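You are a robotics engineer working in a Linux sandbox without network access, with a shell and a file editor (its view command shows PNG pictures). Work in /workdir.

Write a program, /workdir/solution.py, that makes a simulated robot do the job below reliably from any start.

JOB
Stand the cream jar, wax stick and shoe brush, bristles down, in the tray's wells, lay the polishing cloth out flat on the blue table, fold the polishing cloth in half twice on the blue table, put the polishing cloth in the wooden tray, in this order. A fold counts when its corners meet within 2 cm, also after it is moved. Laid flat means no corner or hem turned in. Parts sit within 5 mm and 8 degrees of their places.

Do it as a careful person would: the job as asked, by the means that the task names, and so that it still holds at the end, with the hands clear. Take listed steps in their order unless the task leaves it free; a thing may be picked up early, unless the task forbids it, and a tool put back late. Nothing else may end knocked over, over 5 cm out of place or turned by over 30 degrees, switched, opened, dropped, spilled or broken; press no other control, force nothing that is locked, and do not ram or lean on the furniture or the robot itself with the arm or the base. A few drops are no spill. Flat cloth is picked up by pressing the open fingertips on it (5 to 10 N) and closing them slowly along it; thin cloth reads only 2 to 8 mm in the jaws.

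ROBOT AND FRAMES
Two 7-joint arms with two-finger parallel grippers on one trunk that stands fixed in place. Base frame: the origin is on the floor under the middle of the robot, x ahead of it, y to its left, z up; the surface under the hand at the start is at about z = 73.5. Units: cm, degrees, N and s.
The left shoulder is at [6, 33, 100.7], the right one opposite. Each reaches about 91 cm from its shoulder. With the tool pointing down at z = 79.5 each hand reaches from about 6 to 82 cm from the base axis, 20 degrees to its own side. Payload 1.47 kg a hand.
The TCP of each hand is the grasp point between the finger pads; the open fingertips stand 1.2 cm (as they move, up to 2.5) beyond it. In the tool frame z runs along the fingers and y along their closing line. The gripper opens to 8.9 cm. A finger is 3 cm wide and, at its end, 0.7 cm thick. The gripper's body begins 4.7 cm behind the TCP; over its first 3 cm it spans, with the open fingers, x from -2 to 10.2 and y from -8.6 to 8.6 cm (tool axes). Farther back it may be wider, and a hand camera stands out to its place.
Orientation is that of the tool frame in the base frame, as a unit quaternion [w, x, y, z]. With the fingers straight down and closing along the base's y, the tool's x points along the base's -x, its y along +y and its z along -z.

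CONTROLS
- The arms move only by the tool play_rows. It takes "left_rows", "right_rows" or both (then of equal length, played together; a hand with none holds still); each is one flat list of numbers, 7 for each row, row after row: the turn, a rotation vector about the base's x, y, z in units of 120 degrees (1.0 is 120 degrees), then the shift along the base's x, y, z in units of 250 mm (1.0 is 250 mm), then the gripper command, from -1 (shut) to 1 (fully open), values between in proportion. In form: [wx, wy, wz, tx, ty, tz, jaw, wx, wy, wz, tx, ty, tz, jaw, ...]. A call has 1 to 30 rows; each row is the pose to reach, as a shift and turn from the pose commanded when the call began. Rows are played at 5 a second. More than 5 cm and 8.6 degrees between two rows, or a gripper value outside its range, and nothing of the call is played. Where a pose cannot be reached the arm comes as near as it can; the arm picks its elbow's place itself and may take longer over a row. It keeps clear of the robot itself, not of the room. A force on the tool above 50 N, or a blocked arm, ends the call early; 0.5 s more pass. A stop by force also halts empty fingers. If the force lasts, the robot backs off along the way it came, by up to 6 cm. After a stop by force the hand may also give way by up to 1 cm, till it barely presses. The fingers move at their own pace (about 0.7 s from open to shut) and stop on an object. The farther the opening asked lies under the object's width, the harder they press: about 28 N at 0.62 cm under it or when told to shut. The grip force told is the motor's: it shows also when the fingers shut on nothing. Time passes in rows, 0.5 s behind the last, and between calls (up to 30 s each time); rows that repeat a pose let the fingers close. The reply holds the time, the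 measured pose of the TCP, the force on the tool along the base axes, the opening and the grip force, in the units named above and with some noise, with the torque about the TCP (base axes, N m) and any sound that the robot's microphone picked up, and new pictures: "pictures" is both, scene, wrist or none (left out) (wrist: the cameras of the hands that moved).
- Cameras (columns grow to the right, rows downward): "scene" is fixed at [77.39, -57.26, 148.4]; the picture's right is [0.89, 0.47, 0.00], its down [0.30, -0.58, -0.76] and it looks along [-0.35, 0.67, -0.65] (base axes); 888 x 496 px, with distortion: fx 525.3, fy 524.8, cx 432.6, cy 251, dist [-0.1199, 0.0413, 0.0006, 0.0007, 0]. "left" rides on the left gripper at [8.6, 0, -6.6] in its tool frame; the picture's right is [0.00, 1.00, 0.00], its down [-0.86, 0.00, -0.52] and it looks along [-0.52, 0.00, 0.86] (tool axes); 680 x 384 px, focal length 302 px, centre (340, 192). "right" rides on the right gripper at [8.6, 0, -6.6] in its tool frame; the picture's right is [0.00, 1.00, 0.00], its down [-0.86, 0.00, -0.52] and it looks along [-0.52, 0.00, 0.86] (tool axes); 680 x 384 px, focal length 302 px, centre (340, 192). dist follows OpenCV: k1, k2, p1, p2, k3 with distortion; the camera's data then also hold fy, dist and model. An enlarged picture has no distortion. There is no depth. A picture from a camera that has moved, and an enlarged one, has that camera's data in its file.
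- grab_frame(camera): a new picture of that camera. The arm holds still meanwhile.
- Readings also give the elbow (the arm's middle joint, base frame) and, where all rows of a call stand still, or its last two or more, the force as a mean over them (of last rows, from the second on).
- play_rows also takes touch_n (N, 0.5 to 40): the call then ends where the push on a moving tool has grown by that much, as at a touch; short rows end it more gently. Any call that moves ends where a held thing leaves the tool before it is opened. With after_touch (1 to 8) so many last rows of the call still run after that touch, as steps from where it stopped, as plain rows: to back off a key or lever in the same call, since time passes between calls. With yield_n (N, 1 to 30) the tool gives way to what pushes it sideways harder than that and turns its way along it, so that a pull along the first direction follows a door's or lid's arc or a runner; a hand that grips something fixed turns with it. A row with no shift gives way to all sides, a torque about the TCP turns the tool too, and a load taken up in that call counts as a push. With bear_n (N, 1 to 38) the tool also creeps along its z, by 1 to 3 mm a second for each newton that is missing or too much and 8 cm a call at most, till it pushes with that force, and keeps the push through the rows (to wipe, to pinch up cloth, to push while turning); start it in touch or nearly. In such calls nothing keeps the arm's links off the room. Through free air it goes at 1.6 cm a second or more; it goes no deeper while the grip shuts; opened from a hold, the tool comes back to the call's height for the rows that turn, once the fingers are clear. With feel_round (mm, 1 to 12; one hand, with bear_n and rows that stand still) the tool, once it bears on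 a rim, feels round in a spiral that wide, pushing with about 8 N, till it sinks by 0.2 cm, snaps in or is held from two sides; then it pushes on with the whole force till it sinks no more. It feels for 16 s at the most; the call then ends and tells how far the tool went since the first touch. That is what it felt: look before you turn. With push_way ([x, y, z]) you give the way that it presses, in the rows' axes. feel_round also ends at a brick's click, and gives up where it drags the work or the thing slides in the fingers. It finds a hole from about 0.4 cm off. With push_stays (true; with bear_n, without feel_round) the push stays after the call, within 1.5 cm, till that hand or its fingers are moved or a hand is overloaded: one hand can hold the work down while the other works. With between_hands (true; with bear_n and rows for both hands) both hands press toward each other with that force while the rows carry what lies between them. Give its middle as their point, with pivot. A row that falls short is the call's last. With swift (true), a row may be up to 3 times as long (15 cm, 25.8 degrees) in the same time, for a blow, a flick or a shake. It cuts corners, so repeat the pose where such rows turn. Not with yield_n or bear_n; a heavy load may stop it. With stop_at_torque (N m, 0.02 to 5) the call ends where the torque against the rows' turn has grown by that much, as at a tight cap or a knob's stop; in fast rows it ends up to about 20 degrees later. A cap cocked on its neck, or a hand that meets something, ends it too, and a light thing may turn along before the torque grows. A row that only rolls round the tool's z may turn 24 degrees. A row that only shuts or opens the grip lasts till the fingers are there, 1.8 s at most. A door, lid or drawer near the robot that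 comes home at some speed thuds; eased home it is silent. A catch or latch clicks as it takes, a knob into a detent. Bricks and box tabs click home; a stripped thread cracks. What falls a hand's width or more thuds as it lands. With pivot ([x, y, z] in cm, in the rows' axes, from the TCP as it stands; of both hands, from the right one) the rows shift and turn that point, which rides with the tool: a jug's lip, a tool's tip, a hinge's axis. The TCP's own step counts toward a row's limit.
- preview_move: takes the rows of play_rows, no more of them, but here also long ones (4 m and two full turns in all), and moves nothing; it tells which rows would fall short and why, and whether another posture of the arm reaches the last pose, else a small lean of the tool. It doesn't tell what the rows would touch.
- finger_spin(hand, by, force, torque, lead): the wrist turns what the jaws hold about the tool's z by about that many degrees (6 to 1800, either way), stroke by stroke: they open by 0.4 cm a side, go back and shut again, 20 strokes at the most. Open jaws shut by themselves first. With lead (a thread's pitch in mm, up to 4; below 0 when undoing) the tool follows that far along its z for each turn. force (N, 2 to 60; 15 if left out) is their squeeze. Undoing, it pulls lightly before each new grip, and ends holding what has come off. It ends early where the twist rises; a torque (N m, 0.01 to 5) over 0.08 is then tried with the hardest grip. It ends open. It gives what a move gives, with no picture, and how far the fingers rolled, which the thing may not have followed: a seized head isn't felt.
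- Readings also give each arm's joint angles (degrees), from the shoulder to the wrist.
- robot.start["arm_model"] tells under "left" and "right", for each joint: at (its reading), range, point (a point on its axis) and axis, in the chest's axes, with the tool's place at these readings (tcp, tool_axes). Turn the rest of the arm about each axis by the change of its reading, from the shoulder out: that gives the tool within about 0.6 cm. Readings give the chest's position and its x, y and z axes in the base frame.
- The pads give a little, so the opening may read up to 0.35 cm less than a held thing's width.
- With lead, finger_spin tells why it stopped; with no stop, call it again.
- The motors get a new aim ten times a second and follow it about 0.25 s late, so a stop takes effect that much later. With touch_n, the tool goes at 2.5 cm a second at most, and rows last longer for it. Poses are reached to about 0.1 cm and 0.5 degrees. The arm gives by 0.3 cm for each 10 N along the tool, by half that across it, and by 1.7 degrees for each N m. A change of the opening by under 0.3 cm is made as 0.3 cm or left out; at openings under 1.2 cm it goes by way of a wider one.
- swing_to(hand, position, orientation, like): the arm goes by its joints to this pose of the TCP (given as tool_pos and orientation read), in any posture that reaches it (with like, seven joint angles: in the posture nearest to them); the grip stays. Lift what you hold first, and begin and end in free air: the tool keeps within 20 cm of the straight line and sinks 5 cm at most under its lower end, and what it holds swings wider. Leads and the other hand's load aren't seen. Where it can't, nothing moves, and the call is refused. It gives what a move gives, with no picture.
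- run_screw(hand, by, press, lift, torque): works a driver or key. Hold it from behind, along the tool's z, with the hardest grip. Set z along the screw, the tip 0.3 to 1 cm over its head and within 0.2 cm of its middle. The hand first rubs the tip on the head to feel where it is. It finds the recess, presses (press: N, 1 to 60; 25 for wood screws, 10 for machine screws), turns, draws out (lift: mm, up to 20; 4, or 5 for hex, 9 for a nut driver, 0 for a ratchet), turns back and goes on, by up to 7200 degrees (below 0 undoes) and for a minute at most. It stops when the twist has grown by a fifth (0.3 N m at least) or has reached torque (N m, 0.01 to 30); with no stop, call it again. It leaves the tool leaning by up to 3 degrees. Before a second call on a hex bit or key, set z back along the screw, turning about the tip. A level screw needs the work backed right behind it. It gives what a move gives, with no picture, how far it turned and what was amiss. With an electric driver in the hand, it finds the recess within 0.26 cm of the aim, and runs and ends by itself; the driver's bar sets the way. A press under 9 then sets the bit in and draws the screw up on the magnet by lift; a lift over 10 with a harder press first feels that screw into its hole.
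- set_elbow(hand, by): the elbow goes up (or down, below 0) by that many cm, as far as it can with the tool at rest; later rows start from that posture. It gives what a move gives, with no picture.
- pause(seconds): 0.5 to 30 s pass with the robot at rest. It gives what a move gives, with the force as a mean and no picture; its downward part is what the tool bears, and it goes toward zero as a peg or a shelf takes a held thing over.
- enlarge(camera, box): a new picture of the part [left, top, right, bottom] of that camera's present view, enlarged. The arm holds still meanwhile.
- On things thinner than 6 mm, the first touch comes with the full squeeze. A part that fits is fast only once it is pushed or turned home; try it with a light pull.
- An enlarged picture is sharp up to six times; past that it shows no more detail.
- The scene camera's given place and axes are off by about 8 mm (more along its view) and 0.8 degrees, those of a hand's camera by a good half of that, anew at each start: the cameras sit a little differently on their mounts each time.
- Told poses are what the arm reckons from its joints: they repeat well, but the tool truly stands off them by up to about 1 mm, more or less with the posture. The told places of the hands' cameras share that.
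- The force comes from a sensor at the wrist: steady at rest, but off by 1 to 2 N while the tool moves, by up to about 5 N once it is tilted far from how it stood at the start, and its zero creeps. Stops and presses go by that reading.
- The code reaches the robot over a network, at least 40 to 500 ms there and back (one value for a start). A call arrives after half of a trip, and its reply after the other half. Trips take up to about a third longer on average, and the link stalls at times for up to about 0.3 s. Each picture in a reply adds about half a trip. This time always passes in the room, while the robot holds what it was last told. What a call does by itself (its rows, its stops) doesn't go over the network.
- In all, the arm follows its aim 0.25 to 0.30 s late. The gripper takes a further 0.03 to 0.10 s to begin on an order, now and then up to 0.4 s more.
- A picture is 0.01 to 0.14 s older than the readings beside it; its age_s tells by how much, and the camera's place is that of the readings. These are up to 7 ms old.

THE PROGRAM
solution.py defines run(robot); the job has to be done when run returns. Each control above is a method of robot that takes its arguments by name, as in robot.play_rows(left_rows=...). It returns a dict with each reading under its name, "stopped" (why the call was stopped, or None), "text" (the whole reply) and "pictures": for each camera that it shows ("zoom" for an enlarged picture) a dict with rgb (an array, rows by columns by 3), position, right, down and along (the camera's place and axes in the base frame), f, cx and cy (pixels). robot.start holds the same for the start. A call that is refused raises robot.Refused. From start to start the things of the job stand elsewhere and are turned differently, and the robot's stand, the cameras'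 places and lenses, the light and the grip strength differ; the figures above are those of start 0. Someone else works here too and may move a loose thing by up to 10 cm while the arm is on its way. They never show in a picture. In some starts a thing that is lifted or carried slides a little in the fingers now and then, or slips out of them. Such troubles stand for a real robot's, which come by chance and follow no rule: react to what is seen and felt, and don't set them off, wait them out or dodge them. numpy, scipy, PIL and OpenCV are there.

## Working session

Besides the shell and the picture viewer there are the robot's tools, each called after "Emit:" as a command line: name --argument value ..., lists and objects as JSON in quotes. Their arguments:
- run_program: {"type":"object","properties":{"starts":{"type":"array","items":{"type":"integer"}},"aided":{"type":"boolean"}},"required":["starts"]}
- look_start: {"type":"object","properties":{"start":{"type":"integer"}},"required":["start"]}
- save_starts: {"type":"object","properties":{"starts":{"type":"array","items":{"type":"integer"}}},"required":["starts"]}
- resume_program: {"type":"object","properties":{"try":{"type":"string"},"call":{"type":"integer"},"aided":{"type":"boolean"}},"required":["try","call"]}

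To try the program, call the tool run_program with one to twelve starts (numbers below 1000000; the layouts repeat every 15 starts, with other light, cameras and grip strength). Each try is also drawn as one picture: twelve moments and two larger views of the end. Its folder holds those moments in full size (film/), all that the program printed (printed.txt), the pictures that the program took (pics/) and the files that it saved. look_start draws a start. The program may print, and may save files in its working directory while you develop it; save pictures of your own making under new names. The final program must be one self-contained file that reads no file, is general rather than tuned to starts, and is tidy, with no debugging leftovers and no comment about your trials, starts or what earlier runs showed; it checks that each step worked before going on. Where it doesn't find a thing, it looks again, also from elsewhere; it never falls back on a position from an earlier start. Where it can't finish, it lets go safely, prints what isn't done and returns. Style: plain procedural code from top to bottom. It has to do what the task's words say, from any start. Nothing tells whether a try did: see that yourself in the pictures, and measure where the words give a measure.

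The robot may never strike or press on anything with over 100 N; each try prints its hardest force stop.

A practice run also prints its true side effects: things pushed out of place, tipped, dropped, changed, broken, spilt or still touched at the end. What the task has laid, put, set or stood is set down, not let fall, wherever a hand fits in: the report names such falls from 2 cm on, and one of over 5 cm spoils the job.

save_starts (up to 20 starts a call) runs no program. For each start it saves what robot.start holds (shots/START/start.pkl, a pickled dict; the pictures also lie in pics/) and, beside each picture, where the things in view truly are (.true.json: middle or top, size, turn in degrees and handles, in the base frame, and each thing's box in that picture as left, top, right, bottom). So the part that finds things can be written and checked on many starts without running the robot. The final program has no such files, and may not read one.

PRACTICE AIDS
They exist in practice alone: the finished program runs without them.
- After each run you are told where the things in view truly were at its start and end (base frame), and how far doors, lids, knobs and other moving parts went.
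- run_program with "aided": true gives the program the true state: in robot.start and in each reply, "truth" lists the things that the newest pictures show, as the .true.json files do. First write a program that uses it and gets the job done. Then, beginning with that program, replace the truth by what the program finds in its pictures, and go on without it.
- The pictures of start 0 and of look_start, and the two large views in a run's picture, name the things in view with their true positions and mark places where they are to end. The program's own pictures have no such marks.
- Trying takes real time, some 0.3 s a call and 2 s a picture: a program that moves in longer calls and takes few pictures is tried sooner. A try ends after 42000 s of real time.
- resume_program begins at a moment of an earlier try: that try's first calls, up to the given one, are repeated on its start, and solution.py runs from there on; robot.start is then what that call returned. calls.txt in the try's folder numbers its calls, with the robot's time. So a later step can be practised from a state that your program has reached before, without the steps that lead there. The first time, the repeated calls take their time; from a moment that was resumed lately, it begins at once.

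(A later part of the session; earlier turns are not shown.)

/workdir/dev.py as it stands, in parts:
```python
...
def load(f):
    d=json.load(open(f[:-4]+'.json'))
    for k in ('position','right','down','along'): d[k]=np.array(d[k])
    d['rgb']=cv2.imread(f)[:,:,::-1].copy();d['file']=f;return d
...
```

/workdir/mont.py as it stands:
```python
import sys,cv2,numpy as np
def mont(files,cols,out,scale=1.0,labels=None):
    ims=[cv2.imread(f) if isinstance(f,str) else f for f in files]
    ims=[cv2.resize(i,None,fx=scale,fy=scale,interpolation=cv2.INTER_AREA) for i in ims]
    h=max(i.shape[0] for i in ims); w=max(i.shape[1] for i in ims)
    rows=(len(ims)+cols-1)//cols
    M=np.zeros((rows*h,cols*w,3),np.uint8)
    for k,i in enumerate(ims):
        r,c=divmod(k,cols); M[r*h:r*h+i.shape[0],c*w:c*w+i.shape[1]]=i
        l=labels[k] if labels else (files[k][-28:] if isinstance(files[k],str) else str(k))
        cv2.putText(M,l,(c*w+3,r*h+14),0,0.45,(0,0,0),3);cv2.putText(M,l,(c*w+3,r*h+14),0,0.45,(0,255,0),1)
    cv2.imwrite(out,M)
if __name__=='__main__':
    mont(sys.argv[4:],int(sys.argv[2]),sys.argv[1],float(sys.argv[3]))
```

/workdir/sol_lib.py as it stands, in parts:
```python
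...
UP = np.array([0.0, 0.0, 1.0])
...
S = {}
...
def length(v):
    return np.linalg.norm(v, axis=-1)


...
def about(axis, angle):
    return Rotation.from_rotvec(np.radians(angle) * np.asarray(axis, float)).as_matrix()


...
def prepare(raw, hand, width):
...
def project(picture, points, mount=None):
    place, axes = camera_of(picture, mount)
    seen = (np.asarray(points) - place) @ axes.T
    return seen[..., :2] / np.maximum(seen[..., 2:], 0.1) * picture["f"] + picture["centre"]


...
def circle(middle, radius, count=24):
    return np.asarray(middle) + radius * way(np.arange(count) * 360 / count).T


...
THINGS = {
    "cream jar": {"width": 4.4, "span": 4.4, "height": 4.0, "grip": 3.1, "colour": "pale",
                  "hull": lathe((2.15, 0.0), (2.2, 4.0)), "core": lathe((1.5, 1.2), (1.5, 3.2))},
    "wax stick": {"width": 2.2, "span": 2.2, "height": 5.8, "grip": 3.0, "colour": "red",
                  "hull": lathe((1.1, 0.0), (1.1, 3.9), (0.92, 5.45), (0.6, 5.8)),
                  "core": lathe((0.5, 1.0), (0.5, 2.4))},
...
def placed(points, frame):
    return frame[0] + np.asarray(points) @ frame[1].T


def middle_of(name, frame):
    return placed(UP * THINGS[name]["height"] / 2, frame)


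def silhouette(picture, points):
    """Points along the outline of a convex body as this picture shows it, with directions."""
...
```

Emit:
run_program --starts '[0,1,3,6]' --aided true

```text
start 0: the program ran to its end; ended at 178 s after 97 calls; force stops 0; side effects: none; picture: runs/007_start0/film.png
truly, at the start (base frame, cm): shoe brush middle [71.0, 24.0, 75.2], turned -90.0 degrees; cream jar middle [75.2, 15.1, 75.5], turned -47.0 degrees; wax stick middle [76.1, 22.1, 76.4], turned -179.0 degrees; polishing cloth middle [77.2, -7.7, 75.4], its own corners [[71.5, 2.2, 73.6], [76.1, -6.4, 73.6], [88.1, -13.0, 70.6], [70.2, -8.4, 73.8]], 25% lying open; blue table top [59.0, 0.5, 73.5], turned 0.0 degrees; wooden tray top [48.5, 20.0, 74.1], turned -90.0 degrees; guide plate middle [29.0, 59.5, 75.3], turned -90.0 degrees; top plate middle [37.2, 59.5, 75.8], turned -90.0 degrees; rib rest middle [29.0, 59.5, 74.1], turned -90.0 degrees; die base middle [46.5, 59.5, 78.6], turned -90.0 degrees; medium punch middle [33.2, 44.0, 76.5], turned -90.0 degrees; medium punch middle [37.6, 44.0, 76.5], turned -90.0 degrees; large punch middle [42.0, 44.0, 76.5], turned -90.0 degrees; small punch middle [35.4, 40.0, 76.5], turned -90.0 degrees; medium punch middle [46.4, 44.0, 76.5], turned -90.0 degrees; small punch middle [39.8, 40.0, 76.5], turned -90.0 degrees
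truly, at the end (base frame, cm): shoe brush middle [61.8, 24.9, 75.8], turned -90.0 degrees; cream jar middle [61.7, 16.9, 76.1], turned -136.0 degrees; wax stick middle [76.1, 22.1, 76.4], turned -179.0 degrees; polishing cloth middle [77.2, -7.7, 75.4], its own corners [[71.5, 2.2, 73.6], [76.1, -6.4, 73.6], [88.1, -13.0, 70.6], [70.2, -8.4, 73.8]], 25% lying open; blue table top [59.0, 0.5, 73.5], turned 0.0 degrees; wooden tray top [48.5, 20.0, 74.1], turned -90.0 degrees; ninth strap end middle [58.6, -38.8, 82.3], turned to 125.0 degrees (shut 0.0, open 125.0); first strap end middle [62.2, -38.3, 82.2], turned to 125.0 degrees (shut 0.0, open 125.0); second strap end middle [64.5, -38.3, 82.2], turned to 125.0 degrees (shut 0.0, open 125.0); wooden tray middle [52.0, 20.0, 74.8], turned -90.0 degrees; third strap end middle [67.0, -38.7, 82.2], turned to 125.0 degrees (shut 0.0, open 125.0); fourth strap end middle [68.9, -41.2, 82.2], turned to 125.0 degrees (shut 0.0, open 125.0); eighth strap end middle [58.6, -45.2, 82.3], turned to 125.0 degrees (shut 0.0, open 125.0); fifth strap end middle [67.5, -43.8, 82.2], turned to 125.0 degrees (shut 0.0, open 125.0); seventh strap end middle [62.9, -45.6, 82.2], turned to 125.0 degrees (shut 0.0, open 125.0); sixth strap end middle [65.4, -45.2, 82.2], turned to 125.0 degrees (shut 0.0, open 125.0)
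truly, parts that move: eighth strap end turns from 0 (shut) to 125 (open) degrees: 125 at the start, 125 to 125 on the way, 125 at the end; seventh strap end turns from 0 (shut) to 125 (open) degrees: 125 at the start, 125 to 125 on the way, 125 at the end; sixth strap end turns from 0 (shut) to 125 (open) degrees: 125 at the start, 125 to 125 on the way, 125 at the end; ninth strap end turns from 0 (shut) to 125 (open) degrees: 125 at the start, 125 to 125 on the way, 125 at the end; first strap end turns from 0 (shut) to 125 (open) degrees: 125 at the start, 125 to 125 on the way, 125 at the end; second strap end turns from 0 (shut) to 125 (open) degrees: 125 at the start, 125 to 125 on the way, 125 at the end; third strap end turns from 0 (shut) to 125 (open) degrees: 125 at the start, 125 to 125 on the way, 125 at the end; fourth strap end turns from 0 (shut) to 125 (open) degrees: 125 at the start, 125 to 125 on the way, 125 at the end
Not done: wax stick

start 1: the program ran to its end; ended at 169 s after 97 calls; force stops 0; side effects: none; picture: runs/007_start1/film.png
truly, at the start (base frame, cm): shoe brush middle [75.9, 37.6, 75.2], turned 32.0 degrees; cream jar middle [76.0, 16.3, 75.5], turned 49.0 degrees; wax stick middle [66.1, -6.2, 76.4], turned -87.0 degrees; polishing cloth middle [73.0, -2.6, 75.9], its own corners [[70.3, 7.6, 73.6], [71.5, -3.2, 73.6], [82.5, -8.7, 75.2], [67.8, -1.5, 73.6]], 18% lying open; blue table top [59.0, 5.5, 73.5], turned 0.0 degrees; wooden tray top [48.5, 25.0, 74.1], turned -90.0 degrees; guide plate middle [29.0, 64.5, 75.3], turned -90.0 degrees; top plate middle [37.2, 64.5, 75.8], turned -90.0 degrees; medium punch middle [33.2, 49.0, 76.5], turned -90.0 degrees; medium punch middle [37.6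, 49.0, 76.5], turned -90.0 degrees; eighth strap end middle [58.6, -40.2, 82.3], turned to 125.0 degrees (shut 0.0, open 125.0); small punch middle [35.4, 45.0, 76.5], turned -90.0 degrees; large punch middle [42.0, 49.0, 76.5], turned -90.0 degrees; small punch middle [39.8, 45.0, 76.5], turned -90.0 degrees; die base middle [46.5, 64.5, 78.6], turned -90.0 degrees; moulded upper middle [61.2, -37.1, 78.1], turned 0.0 degrees
truly, at the end (base frame, cm): shoe brush middle [61.6, 29.5, 75.9], turned 90.0 degrees; cream jar middle [61.7, 22.3, 76.1], turned -43.0 degrees; wax stick middle [66.1, -6.2, 76.4], turned -87.0 degrees; polishing cloth middle [73.0, -2.6, 75.9], its own corners [[70.3, 7.6, 73.6], [71.5, -3.2, 73.6], [82.5, -8.7, 75.2], [67.8, -1.5, 73.6]], 18% lying open; blue table top [59.0, 5.5, 73.5], turned 0.0 degrees; wooden tray top [48.5, 25.1, 74.1], turned -90.0 degrees; ninth strap end middle [58.6, -33.8, 82.3], turned to 125.0 degrees (shut 0.0, open 125.0); first strap end middle [62.2, -33.3, 82.2], turned to 125.0 degrees (shut 0.0, open 125.0); second strap end middle [64.5, -33.3, 82.2], turned to 125.0 degrees (shut 0.0, open 125.0); third strap end middle [67.0, -33.7, 82.2], turned to 125.0 degrees (shut 0.0, open 125.0); fourth strap end middle [68.9, -36.2, 82.2], turned to 125.0 degrees (shut 0.0, open 125.0); eighth strap end middle [58.6, -40.2, 82.3], turned to 125.0 degrees (shut 0.0, open 125.0); fifth strap end middle [67.5, -38.8, 82.2], turned to 125.0 degrees (shut 0.0, open 125.0); seventh strap end middle [62.9, -40.6, 82.2], turned to 125.0 degrees (shut 0.0, open 125.0); wooden tray middle [52.0, 25.1, 74.8], turned -90.0 degrees; sixth strap end middle [65.4, -40.2, 82.2], turned to 125.0 degrees (shut 0.0, open 125.0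)
truly, parts that move: eighth strap end turns from 0 (shut) to 125 (open) degrees: 125 at the start, 125 to 125 on the way, 125 at the end; seventh strap end turns from 0 (shut) to 125 (open) degrees: 125 at the start, 125 to 125 on the way, 125 at the end; sixth strap end turns from 0 (shut) to 125 (open) degrees: 125 at the start, 125 to 125 on the way, 125 at the end; fifth strap end turns from 0 (shut) to 125 (open) degrees: 125 at the start, 125 to 125 on the way, 125 at the end; ninth strap end turns from 0 (shut) to 125 (open) degrees: 125 at the start, 125 to 125 on the way, 125 at the end; first strap end turns from 0 (shut) to 125 (open) degrees: 125 at the start, 125 to 125 on the way, 125 at the end; second strap end turns from 0 (shut) to 125 (open) degrees: 125 at the start, 125 to 125 on the way, 125 at the end; third strap end turns from 0 (shut) to 125 (open) degrees: 125 at the start, 125 to 125 on the way, 125 at the end
Not done: wax stick

start 3: the program ran to its end; ended at 314 s after 232 calls; force stops 0; side effects: none; picture: runs/007_start3/film.png
truly, at the start (base frame, cm): shoe brush middle [75.7, -3.3, 75.2], turned -40.0 degrees; cream jar middle [71.9, -20.2, 75.5], turned 167.0 degrees; wax stick middle [52.4, -11.0, 76.4], turned 103.0 degrees; polishing cloth middle [67.2, -18.1, 75.4], its own corners [[65.7, -7.0, 73.6], [68.6, -16.3, 73.6], [76.6, -29.5, 74.0], [58.5, -17.2, 73.7]], 29% lying open; blue table top [59.0, -9.5, 73.5], turned 0.0 degrees; wooden tray top [48.5, 10.0, 74.1], turned -90.0 degrees; wooden tray middle [52.0, 10.0, 74.8], turned -90.0 degrees; small punch middle [39.8, 30.0, 76.5], turned -90.0 degrees; small punch middle [35.4, 30.0, 76.5], turned -90.0 degrees; small punch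 middle [44.2, 30.0, 76.5], turned -90.0 degrees; medium punch middle [48.6, 30.0, 76.5], turned -90.0 degrees; medium punch middle [37.6, 34.0, 76.5], turned -90.0 degrees; medium punch middle [33.2, 34.0, 76.5], turned -90.0 degrees; large punch middle [42.0, 34.0, 76.5], turned -90.0 degrees; medium punch middle [46.4, 34.0, 76.5], turned -90.0 degrees; punch rack middle [42.0, 32.0, 74.6], turned -90.0 degrees
truly, at the end (base frame, cm): shoe brush middle [61.8, 14.9, 75.8], turned -90.0 degrees; cream jar middle [61.9, 6.9, 76.9], turned 75.0 degrees; wax stick middle [61.8, 2.5, 77.0], turned 14.0 degrees; polishing cloth middle [67.3, -18.3, 75.2], its own corners [[65.7, -7.0, 73.6], [68.6, -16.2, 73.6], [76.6, -29.5, 73.6], [58.4, -17.3, 73.7]], 30% lying open; blue table top [59.0, -9.5, 73.5], turned 0.0 degrees; wooden tray top [48.5, 10.0, 74.1], turned -90.0 degrees; medium punch middle [48.6, 30.0, 76.5], turned -90.0 degrees; small punch middle [50.8, 34.0, 76.5], turned -90.0 degrees; small punch middle [44.2, 30.0, 76.5], turned -90.0 degrees; wooden tray middle [52.0, 10.1, 74.8], turned -90.0 degrees; medium punch middle [46.4, 34.0, 76.5], turned -90.0 degrees; small punch middle [39.8, 30.0, 76.5], turned -90.0 degrees; large punch middle [42.0, 34.0, 76.5], turned -90.0 degrees; punch rack middle [42.0, 32.0, 74.6], turned -90.0 degrees; first strap end middle [62.2, -48.3, 82.2], turned to 125.0 degrees (shut 0.0, open 125.0); ninth strap end middle [58.6, -48.8, 82.3], turned to 125.0 degrees (shut 0.0, open 125.0)
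truly, parts that move: first strap end turns from 0 (shut) to 125 (open) degrees: 125 at the start, 125 to 125 on the way, 125 at the end; ninth strap end turns from 0 (shut) to 125 (open) degrees: 125 at the start, 125 to 125 on the way, 125 at the end; second strap end turns from 0 (shut) to 125 (open) degrees: 125 at the start, 125 to 125 on the way, 125 at the end; eighth strap end turns from 0 (shut) to 125 (open) degrees: 125 at the start, 125 to 125 on the way, 125 at the end; third strap end turns from 0 (shut) to 125 (open) degrees: 125 at the start, 125 to 125 on the way, 125 at the end; fourth strap end turns from 0 (shut) to 125 (open) degrees: 125 at the start, 125 to 125 on the way, 125 at the end; fifth strap end turns from 0 (shut) to 125 (open) degrees: 125 at the start, 125 to 125 on the way, 125 at the end; sixth strap end turns from 0 (shut) to 125 (open) degrees: 125 at the start, 125 to 125 on the way, 125 at the end
Not done: cream jar

start 6: the program ran to its end; ended at 155 s after 85 calls; force stops 0; side effects: none; picture: runs/007_start6/film.png
truly, at the start (base frame, cm): shoe brush middle [70.6, 18.2, 75.2], turned 96.0 degrees; cream jar middle [77.8, 26.6, 75.5], turned 10.0 degrees; wax stick middle [66.6, -8.1, 76.5], turned -152.0 degrees; polishing cloth middle [70.0, -10.6, 75.5], its own corners [[71.4, 2.1, 73.6], [71.2, -10.1, 73.6], [77.7, -22.3, 73.6], [61.8, -7.9, 73.6]], 32% lying open; blue table top [59.0, 0.5, 73.5], turned 0.0 degrees; wooden tray top [48.5, 20.0, 74.1], turned -90.0 degrees; top plate middle [37.2, 59.5, 75.8], turned -90.0 degrees; guide plate middle [29.0, 59.5, 75.3], turned -90.0 degrees; medium punch middle [33.2, 44.0, 76.5], turned -90.0 degrees; medium punch middle [37.6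, 44.0, 76.5], turned -90.0 degrees; die base middle [46.5, 59.5, 78.6], turned -90.0 degrees; large punch middle [42.0, 44.0, 76.5], turned -90.0 degrees; small punch middle [35.4, 40.0, 76.5], turned -90.0 degrees; medium punch middle [46.4, 44.0, 76.5], turned -90.0 degrees; small punch middle [39.8, 40.0, 76.5], turned -90.0 degrees; small punch middle [44.2, 40.0, 76.5], turned -90.0 degrees
truly, at the end (base frame, cm): shoe brush middle [61.7, 25.1, 75.9], turned 91.0 degrees; cream jar middle [61.7, 17.2, 76.1], turned -77.0 degrees; wax stick middle [66.6, -8.1, 76.5], turned -152.0 degrees; polishing cloth middle [70.0, -10.6, 75.5], its own corners [[71.4, 2.1, 73.6], [71.2, -10.1, 73.6], [77.7, -22.3, 73.6], [61.8, -7.9, 73.6]], 32% lying open; blue table top [59.0, 0.5, 73.5], turned 0.0 degrees; wooden tray top [48.5, 20.0, 74.1], turned -90.0 degrees; ninth strap end middle [58.6, -38.8, 82.3], turned to 125.0 degrees (shut 0.0, open 125.0); second strap end middle [64.5, -38.3, 82.2], turned to 125.0 degrees (shut 0.0, open 125.0); third strap end middle [67.0, -38.7, 82.2], turned to 125.0 degrees (shut 0.0, open 125.0); wooden tray middle [52.0, 20.0, 74.8], turned -90.0 degrees; fourth strap end middle [68.9, -41.2, 82.2], turned to 125.0 degrees (shut 0.0, open 125.0); eighth strap end middle [58.6, -45.2, 82.3], turned to 125.0 degrees (shut 0.0, open 125.0); fifth strap end middle [67.5, -43.8, 82.2], turned to 125.0 degrees (shut 0.0, open 125.0); seventh strap end middle [62.9, -45.6, 82.2], turned to 125.0 degrees (shut 0.0, open 125.0); sixth strap end middle [65.4, -45.2, 82.2], turned to 125.0 degrees (shut 0.0, open 125.0); moulded upper middle [61.2, -42.1, 78.1], turned 0.0 degrees
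truly, parts that move: eighth strap end turns from 0 (shut) to 125 (open) degrees: 125 at the start, 125 to 125 on the way, 125 at the end; fifth strap end turns from 0 (shut) to 125 (open) degrees: 125 at the start, 125 to 125 on the way, 125 at the end; seventh strap end turns from 0 (shut) to 125 (open) degrees: 125 at the start, 125 to 125 on the way, 125 at the end; sixth strap end turns from 0 (shut) to 125 (open) degrees: 125 at the start, 125 to 125 on the way, 125 at the end; ninth strap end turns from 0 (shut) to 125 (open) degrees: 125 at the start, 125 to 125 on the way, 125 at the end; first strap end turns from 0 (shut) to 125 (open) degrees: 125 at the start, 125 to 125 on the way, 125 at the end; second strap end turns from 0 (shut) to 125 (open) degrees: 125 at the start, 125 to 125 on the way, 125 at the end; third strap end turns from 0 (shut) to 125 (open) degrees: 125 at the start, 125 to 125 on the way, 125 at the end
Not done: wax stick
```

```bash
cd /workdir; cut -c1-210 runs/007_start0/log.txt | head -60; echo; cut -c1-200 runs/007_start3/log.txt | head -42
```

```text
[16/0 #6] table z 73.44 [ 0.1 -0.2  0.4]
[16/2 #6] search_tray 0.67 [52. 20.  0.]
[38/17 #16] survey [52.09 19.94  0.16] 0.95 {'left': array([ 0.01, -0.16, -0.15,  0.04,  0.34,  0.2 ]), 'right': array([ 0.2 ,  0.73,  0.42, -0.32,  0.32,  1.03])} [ 35.3 -32.2  85.4  32.2] {'left': array([0.01
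[42/20 #19] tray [52.07 19.98  0.1 ] 0.96
[42/21 #19] search cream jar (array([75.38, 15.15]), 0.81) (array([39.35, 34.07]), 0.18) (array([83.98, 22.98]), 0.15) (array([75.43, 15.31]), 0.79) (array([74.58, 10.99]), 0.13) (array([ 84.97, -37.66]), 0.1)
[42/21 #19] search wax stick (array([76.32, 22.09]), 0.54) (array([76.32, 22.52]), 0.6)
[42/22 #19] search shoe brush (array([71.08, 24.09]), 1.0) (array([70.01, 33.73]), 0.5) (array([75.67, 35.67]), 0.38) (array([ 84.89, -26.26]), 0.78) (array([84.71, 19.5 ]), 0.59) (array([ 84.86, -23.58]), 0.75
[42/22 #19] plan cream jar (np.float64(0.308641975308642), ('left', (np.float64(0.0), 10, 0), 6.800000000000001))
[50/27 #22] close cream jar [75.28 15.   73.44] 0.0 0.77 [75.2, 15.1, 75.5] -47.0
[52/29 #24] close cream jar [75.06 15.46 73.44] 0.0 0.02 [70.6, 8.4, 75.5] -47.0
[52/29 #24] search cream jar (array([67.95, 30.64]), 0.2) (array([71.21, 26.01]), 0.46) (array([70.15, 30.85]), 0.1)
[52/30 #24] plan cream jar (np.float64(0.0), ('left', (np.float64(90.0), 0, 0), 6.800000000000001))
[57/33 #26] close cream jar [71.31 26.15 73.44] 0.0 0.04 [70.6, 8.4, 75.5] -47.0
[57/33 #26] search cream jar (array([70.74,  8.12]), 0.73) (array([70.52, 12.64]), 0.16) (array([84.3 , 27.95]), 0.2)
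[57/33 #26] plan cream jar (np.float64(0.625), ('left', (np.float64(0.0), 0, 0), 6.800000000000001))
[61/36 #28] close cream jar [70.69  8.33 73.44] 0.0 0.7 [70.6, 8.4, 75.5] -47.0
[63/37 #30] close cream jar [70.64  8.37 73.44] 0.0 0.83 [70.6, 8.4, 75.5] -47.0
[68/41 #32] gripped 4.29 26.4 [ 0.1 -0.3  0.3]
[68/41 #33] hold [-0.01  0.    4.69] -> [-0.1   0.    4.67] tilt 4.32 q 0.81 mid [70.7   8.42 75.45] [70.6, 8.4, 75.5] 0
[68/41 #33] carry at 3.8
[74/47 #36] hold [-0.1   0.    4.67] -> [ 0.05 -0.    4.66] tilt -5.9 q 0.7 mid [61.77 17.02 79.55] [61.7, 17.0, 79.6] 4
[74/47 #36] tray [51.98 19.94  0.19] 0.6
[78/52 #38] lower [0. 0.] 0.06 [ 0.2 -0.1  0.5] [-0.01, 0.03, 0.02] 4.29
[82/55 #41] in well cream jar [-0.07 -0.02  0.  ] 0.65 [61.7, 16.9, 76.1] 0
[87/58 #44] tray [52.07 19.91  0.16] 0.84
[87/58 #44] search wax stick (array([76.13, 22.07]), 0.7) (array([76.31, 22.46]), 0.74)
[87/60 #44] search shoe brush (array([71.11, 24.01]), 1.0) (array([71.46, 33.6 ]), 0.4) (array([40.85, 33.57]), 0.68) (array([ 84.82, -26.27]), 0.78) (array([ 84.83, -23.61]), 0.72) (array([84.73, 19.36]), 0.55
[87/60 #44] plan wax stick (np.float64(0.308641975308642), ('left', (np.float64(0.0), 10, 0), 4.6))
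[94/65 #47] close wax stick [76.14 22.03 73.44] 0.0 0.16 [76.1, 22.1, 76.4] -179.0
[94/65 #47] search wax stick (array([76.14, 22.03]), 0.16)
[98/67 #50] tray [52.04 19.95  0.15] 0.83
[98/67 #50] search wax stick (array([76.13, 22.11]), 0.49) (array([76.31, 22.49]), 0.7) (array([61.78, 12.08]), 0.12)
[98/69 #50] search shoe brush (array([71.06, 24.02]), 1.0) (array([70.58, 33.79]), 0.42) (array([40.77, 33.63]), 0.59) (array([ 84.88, -26.29]), 0.71) (array([84.71, 18.18]), 0.6) (array([84.79, 11.6 ]), 0.55)
[98/69 #50] plan wax stick (np.float64(0.308641975308642), ('left', (np.float64(0.0), 10, 0), 4.6))
[105/73 #53] close wax stick [76.13 22.04 73.44] 0.0 0.21 [76.1, 22.1, 76.4] -179.0
[105/73 #53] search wax stick (array([76.13, 22.04]), 0.2)
[108/76 #56] tray [52.07 19.96  0.2 ] 0.84
[108/76 #56] search wax stick (array([76.13, 22.12]), 0.5) (array([76.31, 22.45]), 0.69)
[108/78 #56] search shoe brush (array([71.07, 24.02]), 1.0) (array([70.61, 33.68]), 0.43) (array([75.73, 35.66]), 0.38) (array([ 84.84, -26.33]), 0.71) (array([ 84.81, -23.67]), 0.63) (array([84.78,  2.38]), 0.
[108/78 #56] plan wax stick (np.float64(0.308641975308642), ('left', (np.float64(0.0), 10, 0), 4.6))
[116/83 #59] close wax stick [76.14 22.04 73.44] 0.0 0.19 [76.1, 22.1, 76.4] -179.0
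[116/83 #59] search wax stick (array([76.14, 22.04]), 0.2)
[119/86 #62] tray [52.09 19.99  0.17] 0.84
[119/86 #62] search wax stick (array([76.11, 22.17]), 0.55) (array([76.34, 22.48]), 0.66)
[119/88 #62] search shoe brush (array([71.15, 24.06]), 1.0) (array([70.36, 33.64]), 0.5) (array([40.78, 33.65]), 0.6) (array([ 84.84, -26.26]), 0.74) (array([ 84.87, -23.55]), 0.73) (array([84.79,  2.32]), 0.59
[119/88 #62] plan wax stick (np.float64(0.308641975308642), ('left', (np.float64(0.0), 10, 0), 4.6))
[126/93 #65] close wax stick [76.16 22.02 73.44] 0.0 0.17 [76.1, 22.1, 76.4] -179.0
[126/93 #65] search wax stick (array([76.16, 22.02]), 0.17)
[129/95 #68] tray [52.07 19.93  0.2 ] 0.85
[129/95 #68] search wax stick (array([76.17, 22.08]), 0.53) (array([76.37, 22.51]), 0.71)
[129/97 #68] search shoe brush (array([71.12, 24.02]), 1.0) (array([70.63, 33.66]), 0.42) (array([75.54, 35.69]), 0.38) (array([ 84.91, -26.3 ]), 0.78) (array([84.76, 18.96]), 0.54) (array([ 84.89, -23.6 ]), 0.
[129/97 #68] plan wax stick (np.float64(0.308641975308642), ('left', (np.float64(0.0), 10, 0), 4.6))
[137/102 #71] close wax stick [76.15 22.03 73.44] 0.0 0.15 [76.1, 22.1, 76.4] -179.0
[137/102 #71] search wax stick (array([76.15, 22.03]), 0.15)
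[140/104 #74] tray [52.1  19.95  0.19] 0.85
[140/104 #74] search wax stick (array([76.35, 22.06]), 0.6) (array([76.35, 22.49]), 0.68)
[140/106 #74] search shoe brush (array([71.1 , 24.06]), 0.97) (array([70.44, 33.59]), 0.5) (array([75.65, 35.71]), 0.43) (array([ 84.87, -26.32]), 0.78) (array([ 84.89, -23.55]), 0.59) (array([ 84.89, -30.68]),
[140/106 #74] plan shoe brush (np.float64(2.7066955735337186), ('left', (np.float64(90.12501858364875), -10, 0), 5.8))
[149/111 #77] close shoe brush [71.09 24.43 73.44] 89.98 0.72 [71.0, 24.0, 75.2] -90.0
[151/112 #79] close shoe brush [71.11 24.82 73.44] 90.43 0.7 [71.0, 24.0, 75.2] -90.0

[18/0 #7] table z 73.49 [-0.2 -0.5  0.3]
[18/2 #7] search_tray 0.66 [52. 10.  0.]
[41/18 #17] survey [51.96  9.96 -0.05] 0.93 {'left': array([ 0.1 , -0.12,  0.16,  0.37,  0.51, -0.11]), 'right': array([-0.13,  0.05,  0.24, -0.18, -0.03,  0.21])} [ 35.  -41.8  84.6  22.6] {'left': a
[44/20 #20] tray [51.96  9.98 -0.1 ] 0.97
[44/21 #20] search cream jar (array([ 71.87, -20.43]), 0.8) (array([ 71.48, -17.88]), 0.25) (array([85.5 , 18.53]), 0.38) (array([ 71.9 , -20.28]), 0.8) (array([39.66, 21.23]), 0.32) (array([83.18, 11
[44/21 #20] search wax stick (array([ 52.33, -11.12]), 0.6)
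[44/22 #20] search shoe brush (array([75.65, -3.53]), 1.0) (array([70.41, 24.15]), 0.48) (array([ 83.65, -18.31]), 0.24) (array([75.65, -3.34]), 1.0) (array([69.04, 21.46]), 0.24) (array([65.46, 22.08
[44/23 #20] plan cream jar (np.float64(5.3125), ('right', (np.float64(30.0), 0, 0), 6.800000000000001))
[53/28 #23] close cream jar [ 71.86 -20.27  73.49] 0.0 0.68 [71.9, -20.2, 75.5] 167.0
[55/30 #25] close cream jar [ 71.85 -20.23  73.49] 0.0 0.82 [71.9, -20.2, 75.5] 167.0
[60/40 #27] gripped 4.33 23.0 [ 0.  -0.3  0.2]
[60/41 #28] hold [0.01 0.   4.63] -> [0.04 0.   4.19] tilt 17.14 q 0.89 mid [ 72.37 -19.89  75.84] [71.9, -20.2, 75.5] 0
[60/41 #28] carry at 9.8
[66/50 #30]    !! right hand out of reach, approached as far as the arm can: row 17 (row 17: the arm is stretched; short by 0.5 cm and 1.0 degrees)
[66/51 #31] hold [0.04 0.   4.19] -> [-0.18  0.    4.07] tilt 1.54 q 0.83 mid [61.73  7.01 82.89] [61.8, 7.4, 82.5] 15
[66/51 #31] tray [51.95 10.12  0.17] 0.89
[68/52 #32]    !! right hand out of reach, approached as far as the arm can: row 1 (row 1: the arm is stretched; short by 0.5 cm and 1.0 degrees)
[69/54 #33]    !! right hand out of reach, approached as far as the arm can: row 5 (row 5: the arm is stretched; short by 0.3 cm and 0.0 degrees)
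[69/54 #33] lower [0. 0.] 5.53 [ 0.3  0.1 -0.6] [0.0, 0.05, -0.03] 4.33
[71/56 #35]    !! right hand out of reach, approached as far as the arm can: row 1 (row 1: the arm is stretched; short by 0.7 cm and 1.0 degrees)
[73/57 #36]    !! right hand out of reach, approached as far as the arm can: row 5 (row 5: the arm is stretched; short by 0.3 cm and 0.0 degrees)
[73/57 #36] lower [0.2 0. ] 4.88 [ 0.  -0.4 -0.5] [0.08, 0.0, -0.01] 4.33
[74/59 #38]    !! right hand out of reach, approached as far as the arm can: row 1 (row 1: the arm is stretched; short by 0.9 cm and 1.0 degrees)
[76/61 #39]    !! right hand out of reach, approached as far as the arm can: row 4 (row 4: the arm is stretched; short by 0.3 cm and 0.0 degrees)
[76/61 #39] lower [0.1  0.17] 4.4 [ 0.  -0.2 -0.5] [0.03, 0.01, -0.01] 4.33
[78/62 #41]    !! right hand out of reach, approached as far as the arm can: row 1 (row 1: the arm is stretched; short by 0.8 cm and 1.0 degrees)
[79/64 #42]    !! right hand out of reach, approached as far as the arm can: row 4 (row 4: the arm is stretched; short by 0.3 cm and 0.0 degrees)
[79/64 #42] lower [-0.1   0.17] 4.05 [ 0.1 -0.7 -0.6] [0.1, 0.01, -0.01] 4.33
[81/66 #44]    !! right hand out of reach, approached as far as the arm can: row 1 (row 1: the arm is stretched; short by 0.7 cm and 1.0 degrees)
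[83/67 #45]    !! right hand out of reach, approached as far as the arm can: row 5 (row 5: the arm is stretched; short by 0.3 cm and 0.0 degrees)
[83/67 #45] lower [-0.2  0. ] 3.55 [ 0.  -0.5 -0.7] [0.08, -0.02, -0.01] 4.33
[85/69 #47]    !! right hand out of reach, approached as far as the arm can: row 1 (row 1: the arm is stretched; short by 0.9 cm and 1.0 degrees)
[86/70 #48]    !! right hand out of reach, approached as far as the arm can: row 4 (row 4: the arm is stretched; short by 0.4 cm and 0.0 degrees)
[86/70 #48] lower [-0.1  -0.17] 3.35 [-0.3 -0.2 -0.9] [0.04, -0.04, 0.0] 4.33
[88/72 #50]    !! right hand out of reach, approached as far as the arm can: row 1 (row 1: the arm is stretched; short by 0.9 cm and 1.0 degrees)
[90/74 #51]    !! right hand out of reach, approached as far as the arm can: row 4 (row 4: the arm is stretched; short by 0.4 cm and 0.0 degrees)
[90/74 #51] lower [ 0.1  -0.17] 3.1 [ 0.1 -0.1 -0.3] [0.04, 0.01, -0.02] 4.33
[92/75 #53]    !! right hand out of reach, approached as far as the arm can: row 1 (row 1: the arm is stretched; short by 1.0 cm and 1.0 degrees)
[93/77 #54]    !! right hand out of reach, approached as far as the arm can: row 4 (row 4: the arm is stretched; short by 0.4 cm and 0.0 degrees)
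[93/77 #54] lower [0.4 0. ] 2.93 [ 0.  -0.5  0.1] [0.09, -0.04, 0.0] 4.33
[95/79 #56]    !! right hand out of reach, approached as far as the arm can: row 1 (row 1: the arm is stretched; short by 0.9 cm and 1.0 degrees)
[96/80 #57]    !! right hand out of reach, approached as far as the arm can: row 3 (row 3: the arm is stretched; short by 0.4 cm and 0.0 degrees)
```

```bash
cd /workdir; ls runs/007_start0/pics | grep png | tr '\n' ' '; echo; tail -n 14 runs/007_start0/log.txt | cut -c1-200; grep -v '!!' runs/007_start3/log.txt | grep -E 'close (wax|shoe)|hold|in well|grip' | cut -c1-200;  grep -v '!!' runs/007_start1/log.txt | grep -E 'close|hold|in well|grip|lower|plan shoe' | cut -c1-200
```

```text
000_left.png 000_right.png 000_scene.png 004_left.png 005_right.png 014_left.png 016_left.png 020_right.png 023_right.png 025_left.png 026_right.png 030_left.png 033_left.png 035_left.png 038_left.png 040_left.png 044_left.png 048_left.png 054_left.png 057_left.png 058_right.png 062_left.png 064_left.png 065_right.png 069_left.png 072_left.png 073_right.png 077_left.png 079_left.png 080_right.png 084_left.png 086_left.png 087_right.png 091_left.png 093_left.png 094_right.png 098_left.png 100_left.png 104_left.png 107_left.png 111_left.png 117_left.png 119_left.png 120_right.png 
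[140/106 #74] search shoe brush (array([71.1 , 24.06]), 0.97) (array([70.44, 33.59]), 0.5) (array([75.65, 35.71]), 0.43) (array([ 84.87, -26.32]), 0.78) (array([ 84.89, -23.55]), 0.59) (array([ 84.89,
[140/106 #74] plan shoe brush (np.float64(2.7066955735337186), ('left', (np.float64(90.12501858364875), -10, 0), 5.8))
[149/111 #77] close shoe brush [71.09 24.43 73.44] 89.98 0.72 [71.0, 24.0, 75.2] -90.0
[151/112 #79] close shoe brush [71.11 24.82 73.44] 90.43 0.7 [71.0, 24.0, 75.2] -90.0
[156/115 #81] gripped 3.39 27.2 [ 0.3 -0.3  0. ]
[156/116 #82] hold [ 0.55 -0.    4.88] -> [ 0.35 -0.    4.83] tilt 6.76 q 0.67 mid [71.14 24.84 75.28] [71.1, 24.0, 75.3] 0
[156/116 #82] carry at 7.8
[161/120 #85] hold [ 0.35 -0.    4.83] -> [-1.38 -0.    6.34] tilt 15.25 q 0.71 mid [61.8  23.37 77.83] [61.8, 23.9, 79.2] 7
[161/120 #85] tray [52.   20.13 -0.68] 0.59
[161/120 #85] carry at 5.8
[164/123 #88] hold [-1.38 -0.    6.34] -> [-1.24 -0.    6.3 ] tilt -1.56 q 0.66 mid [61.78 24.82 79.32] [61.7, 24.9, 80.7] 22
[164/123 #88] tray [52.07 20.02 -0.11] 0.73
[169/127 #90] lower [0. 0.] -0.06 [-0.3  0.4  0.7] [-0.09, 0.03, 0.01] 3.39
[173/130 #93] in well shoe brush [0.03 0.22 0.  ] 0.8 [61.8, 24.9, 75.8] 0
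[60/40 #27] gripped 4.33 23.0 [ 0.  -0.3  0.2]
[60/41 #28] hold [0.01 0.   4.63] -> [0.04 0.   4.19] tilt 17.14 q 0.89 mid [ 72.37 -19.89  75.84] [71.9, -20.2, 75.5] 0
[66/51 #31] hold [0.04 0.   4.19] -> [-0.18  0.    4.07] tilt 1.54 q 0.83 mid [61.73  7.01 82.89] [61.8, 7.4, 82.5] 15
[118/103 #79] hold [-0.18  0.    4.07] -> [-0.    0.    4.03] tilt 2.58 q 0.88 mid [61.85  6.95 79.63] [61.9, 7.5, 79.0] 16
[167/150 #127] hold [-0.    0.    4.03] -> [-0.01  0.    3.98] tilt -0.23 q 0.91 mid [61.85  7.2  79.46] [61.9, 7.7, 78.9] 17
[219/203 #175] in well cream jar [0.14 0.19 0.  ] 0.2 [60.3, 5.7, 78.1] 0
[256/240 #196] close wax stick [ 52.46 -11.04  73.49] 0.0 0.78 [52.4, -11.0, 76.4] 103.0
[258/242 #198] close wax stick [ 52.29 -11.03  73.49] 0.0 0.87 [52.4, -11.0, 76.4] 103.0
[264/246 #200] gripped 2.12 26.6 [0.2 0.3 0.2]
[264/246 #201] hold [-0.01  0.    4.79] -> [ 0.29 -0.    4.11] tilt 8.37 q 0.76 mid [ 53.01 -11.01  77.04] [52.4, -11.0, 76.4] 0
[269/252 #204] hold [ 0.29 -0.    4.11] -> [ 0.29 -0.    4.2 ] tilt -5.05 q 0.64 mid [61.72  2.44 80.43] [61.7, 2.8, 79.8] 8
[277/260 #209] in well wax stick [-0.01  0.14  0.  ] 0.78 [61.8, 2.5, 77.0] 0
[289/270 #215] close shoe brush [75.6  -3.4  73.49] 139.85 0.82 [75.7, -3.3, 75.2] -40.0
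[291/272 #217] close shoe brush [75.62 -3.39 73.49] 139.87 0.72 [75.7, -3.3, 75.2] -40.0
[297/275 #219] gripped 3.4 27.7 [-0.1 -0.2 -0.2]
[297/276 #220] hold [-1.01  0.    5.08] -> [-0.83  0.    4.95] tilt -2.94 q 1.0 mid [75.64 -3.41 75.42] [75.7, -3.4, 75.3] 0
[302/281 #223] hold [-0.83  0.    4.95] -> [-0.84  0.    4.99] tilt 0.09 q 0.88 mid [61.74 14.74 79.3 ] [61.7, 14.8, 79.2] 3
[310/288 #228] in well shoe brush [-0.    0.09  0.  ] 0.83 [61.8, 14.9, 75.8] 0
[48/26 #22] close cream jar [76.04 16.24 73.42] 0.0 0.82 [76.0, 16.3, 75.5] 49.0
[50/27 #24] close cream jar [76.05 16.22 73.42] 0.0 0.9 [76.0, 16.3, 75.5] 49.0
[55/31 #26] gripped 4.37 27.4 [ 0.4  0.  -0.1]
[55/32 #27] hold [-0.55  0.    4.82] -> [-0.55 -0.    4.92] tilt -5.16 q 0.9 mid [75.89 16.24 75.31] [76.0, 16.3, 75.5] 0
[61/39 #30] hold [-0.55 -0.    4.92] -> [-0.35 -0.    4.35] tilt 14.74 q 0.94 mid [61.7  21.25 80.11] [61.7, 21.8, 79.8] 5
[65/43 #32] lower [0. 0.] 0.87 [ 0.3  0.  -0.2] [-0.02, 0.02, -0.01] 4.33
[69/46 #35] in well cream jar [-0.03  0.43  0.  ] 0.57 [61.7, 22.3, 76.1] 0
[80/56 #41] close wax stick [66.15 -6.22 73.42] 0.0 0.25 [66.1, -6.2, 76.4] -87.0
[91/65 #47] close wax stick [66.18 -6.22 73.42] 0.0 0.25 [66.1, -6.2, 76.4] -87.0
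[101/74 #53] close wax stick [66.2  -6.23 73.42] 0.0 0.25 [66.1, -6.2, 76.4] -87.0
[112/84 #59] close wax stick [66.18 -6.16 73.42] 0.0 0.25 [66.1, -6.2, 76.4] -87.0
[122/93 #65] close wax stick [66.18 -6.19 73.42] 0.0 0.27 [66.1, -6.2, 76.4] -87.0
[125/97 #68] plan shoe brush (np.float64(5.169554902693543), ('left', (np.float64(-147.02008252705141), -30, 0), 5.8))
[135/103 #71] close shoe brush [75.95 37.64 73.42] 32.79 0.83 [75.9, 37.6, 75.2] 32.0
[137/104 #73] close shoe brush [75.97 37.65 73.42] 32.63 0.88 [75.9, 37.6, 75.2] 32.0
[142/107 #75] gripped 3.4 26.9 [-0.4 -0.1  0.3]
[142/108 #76] hold [1.42 0.   5.02] -> [ 1.73 -0.    4.59] tilt -1.66 q 0.82 mid [75.62 37.42 75.39] [75.9, 37.7, 75.3] 0
[147/113 #79] hold [ 1.73 -0.    4.59] -> [ 1.09 -0.    5.07] tilt 5.6 q 0.68 mid [61.65 30.51 79.17] [61.7, 30.2, 78.8] 1
[150/115 #81] lower [0. 0.] 1.9 [0.1 0.6 0.2] [-0.08, -0.01, 0.0] 3.4
[153/118 #84] lower [0.2 0. ] 1.91 [-0.1  0.2  0.2] [-0.04, -0.01, -0.01] 3.4
[157/121 #87] lower [0.1  0.17] 1.89 [0.  0.6 0.3] [-0.06, -0.02, -0.01] 3.4
[161/125 #90] lower [-0.1   0.17] 0.89 [-0.1  0.6  0.6] [0.02, 0.0, -0.02] 3.4
[165/128 #93] in well shoe brush [-0.05 -0.14  0.  ] 0.68 [61.6, 29.5, 75.9] 1
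```

```bash
cd /workdir; d=runs/007_start0/pics; python3 mont.py tmp/a.png 3 0.75 $d/038_left.png $d/044_left.png $d/048_left.png $d/062_left.png $d/100_left.png $d/104_left.png $d/107_left.png $d/111_left.png $d/117_left.png
```

```text
(no output)
```

View /workdir/tmp/a.png

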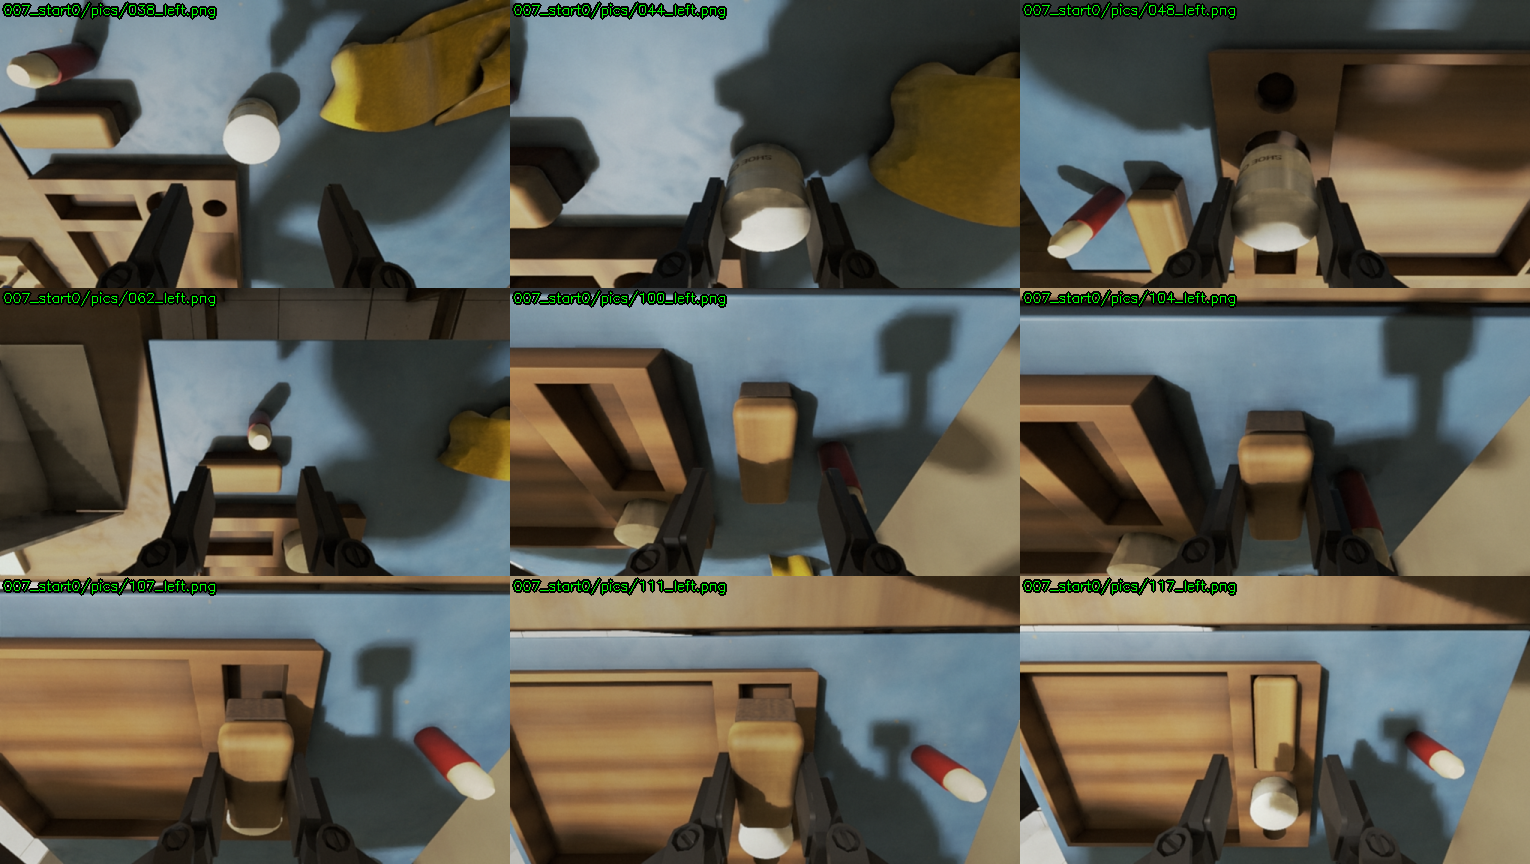

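```bash
cd /workdir; cat > t_ov.py <<'EOF'
import sol_lib as L, dev, time, numpy as np, cv2, pickle, json
from sol_lib import *
from mont import mont
L.note=lambda *a:print('  ',*a)
def state(run):
    S.update(pickle.load(open(f'runs/{run}/state.pkl','rb')))
def pic(run,name,w):
    return prepare(dev.load(f'runs/{run}/pics/{name}.png'),'left' if 'left' in name else 'right',w)
def crop(p,P,pts,span=9,size=500):
    u=project(p,P);sc=size/(span*p['f']/length(p['told_place']-P))
    im=cv2.warpAffine(p['rgb'][:,:,::-1],np.array([[sc,0,size/2-sc*u[0]],[0,sc,size/2-sc*u[1]]]),(size,size),flags=cv2.INTER_CUBIC)
    im=(255*(im/255.)**0.65).astype('u1')
    for v in project(p,pts): cv2.circle(im,tuple(np.round((v-u)*sc+size/2).astype(int)),1,(0,255,0),-1)
    return im
if __name__=='__main__':
  ims=[]
  for run,name,w,n,xy,yaw,z in [('007_start0','044_left',4.3,'cream jar',(70.6,8.4),0,0),('007_start0','104_left',3.4,'shoe brush',(71.1,24.0),90,0),('007_start0','038_left',6.8,'wax stick',(76.1,22.1),0,0),('007_start0','111_left',3.4,'wax stick',(76.1,22.1),0,0),('007_start0','040_left',6.8,'shoe brush',(71.0,24.0),90,0),('007_start0','100_left',5.8,'shoe brush',(71.0,24.0),90,0)]:
    state(run);p=pic(run,name,w);f=(np.array([*xy,73.5+z]),about(UP,yaw))
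    ims.append(crop(p,middle_of(n,f),silhouette(p,placed(THINGS[n]['hull'],f))[0],span=11 if 'brush' in n else 8))
  mont(ims,3,'tmp/a.png')
EOF
python3 t_ov.py; ls runs/007_start3/pics | grep png | tail -22 | tr '\n' ' '
```

```text
212_right.png 214_left.png 215_right.png 219_right.png 221_left.png 222_right.png 224_left.png 225_right.png 229_left.png 231_left.png 234_left.png 238_left.png 243_left.png 245_left.png 246_right.png 250_left.png 252_left.png 255_left.png 259_left.png 264_left.png 266_left.png 267_right.png 
```

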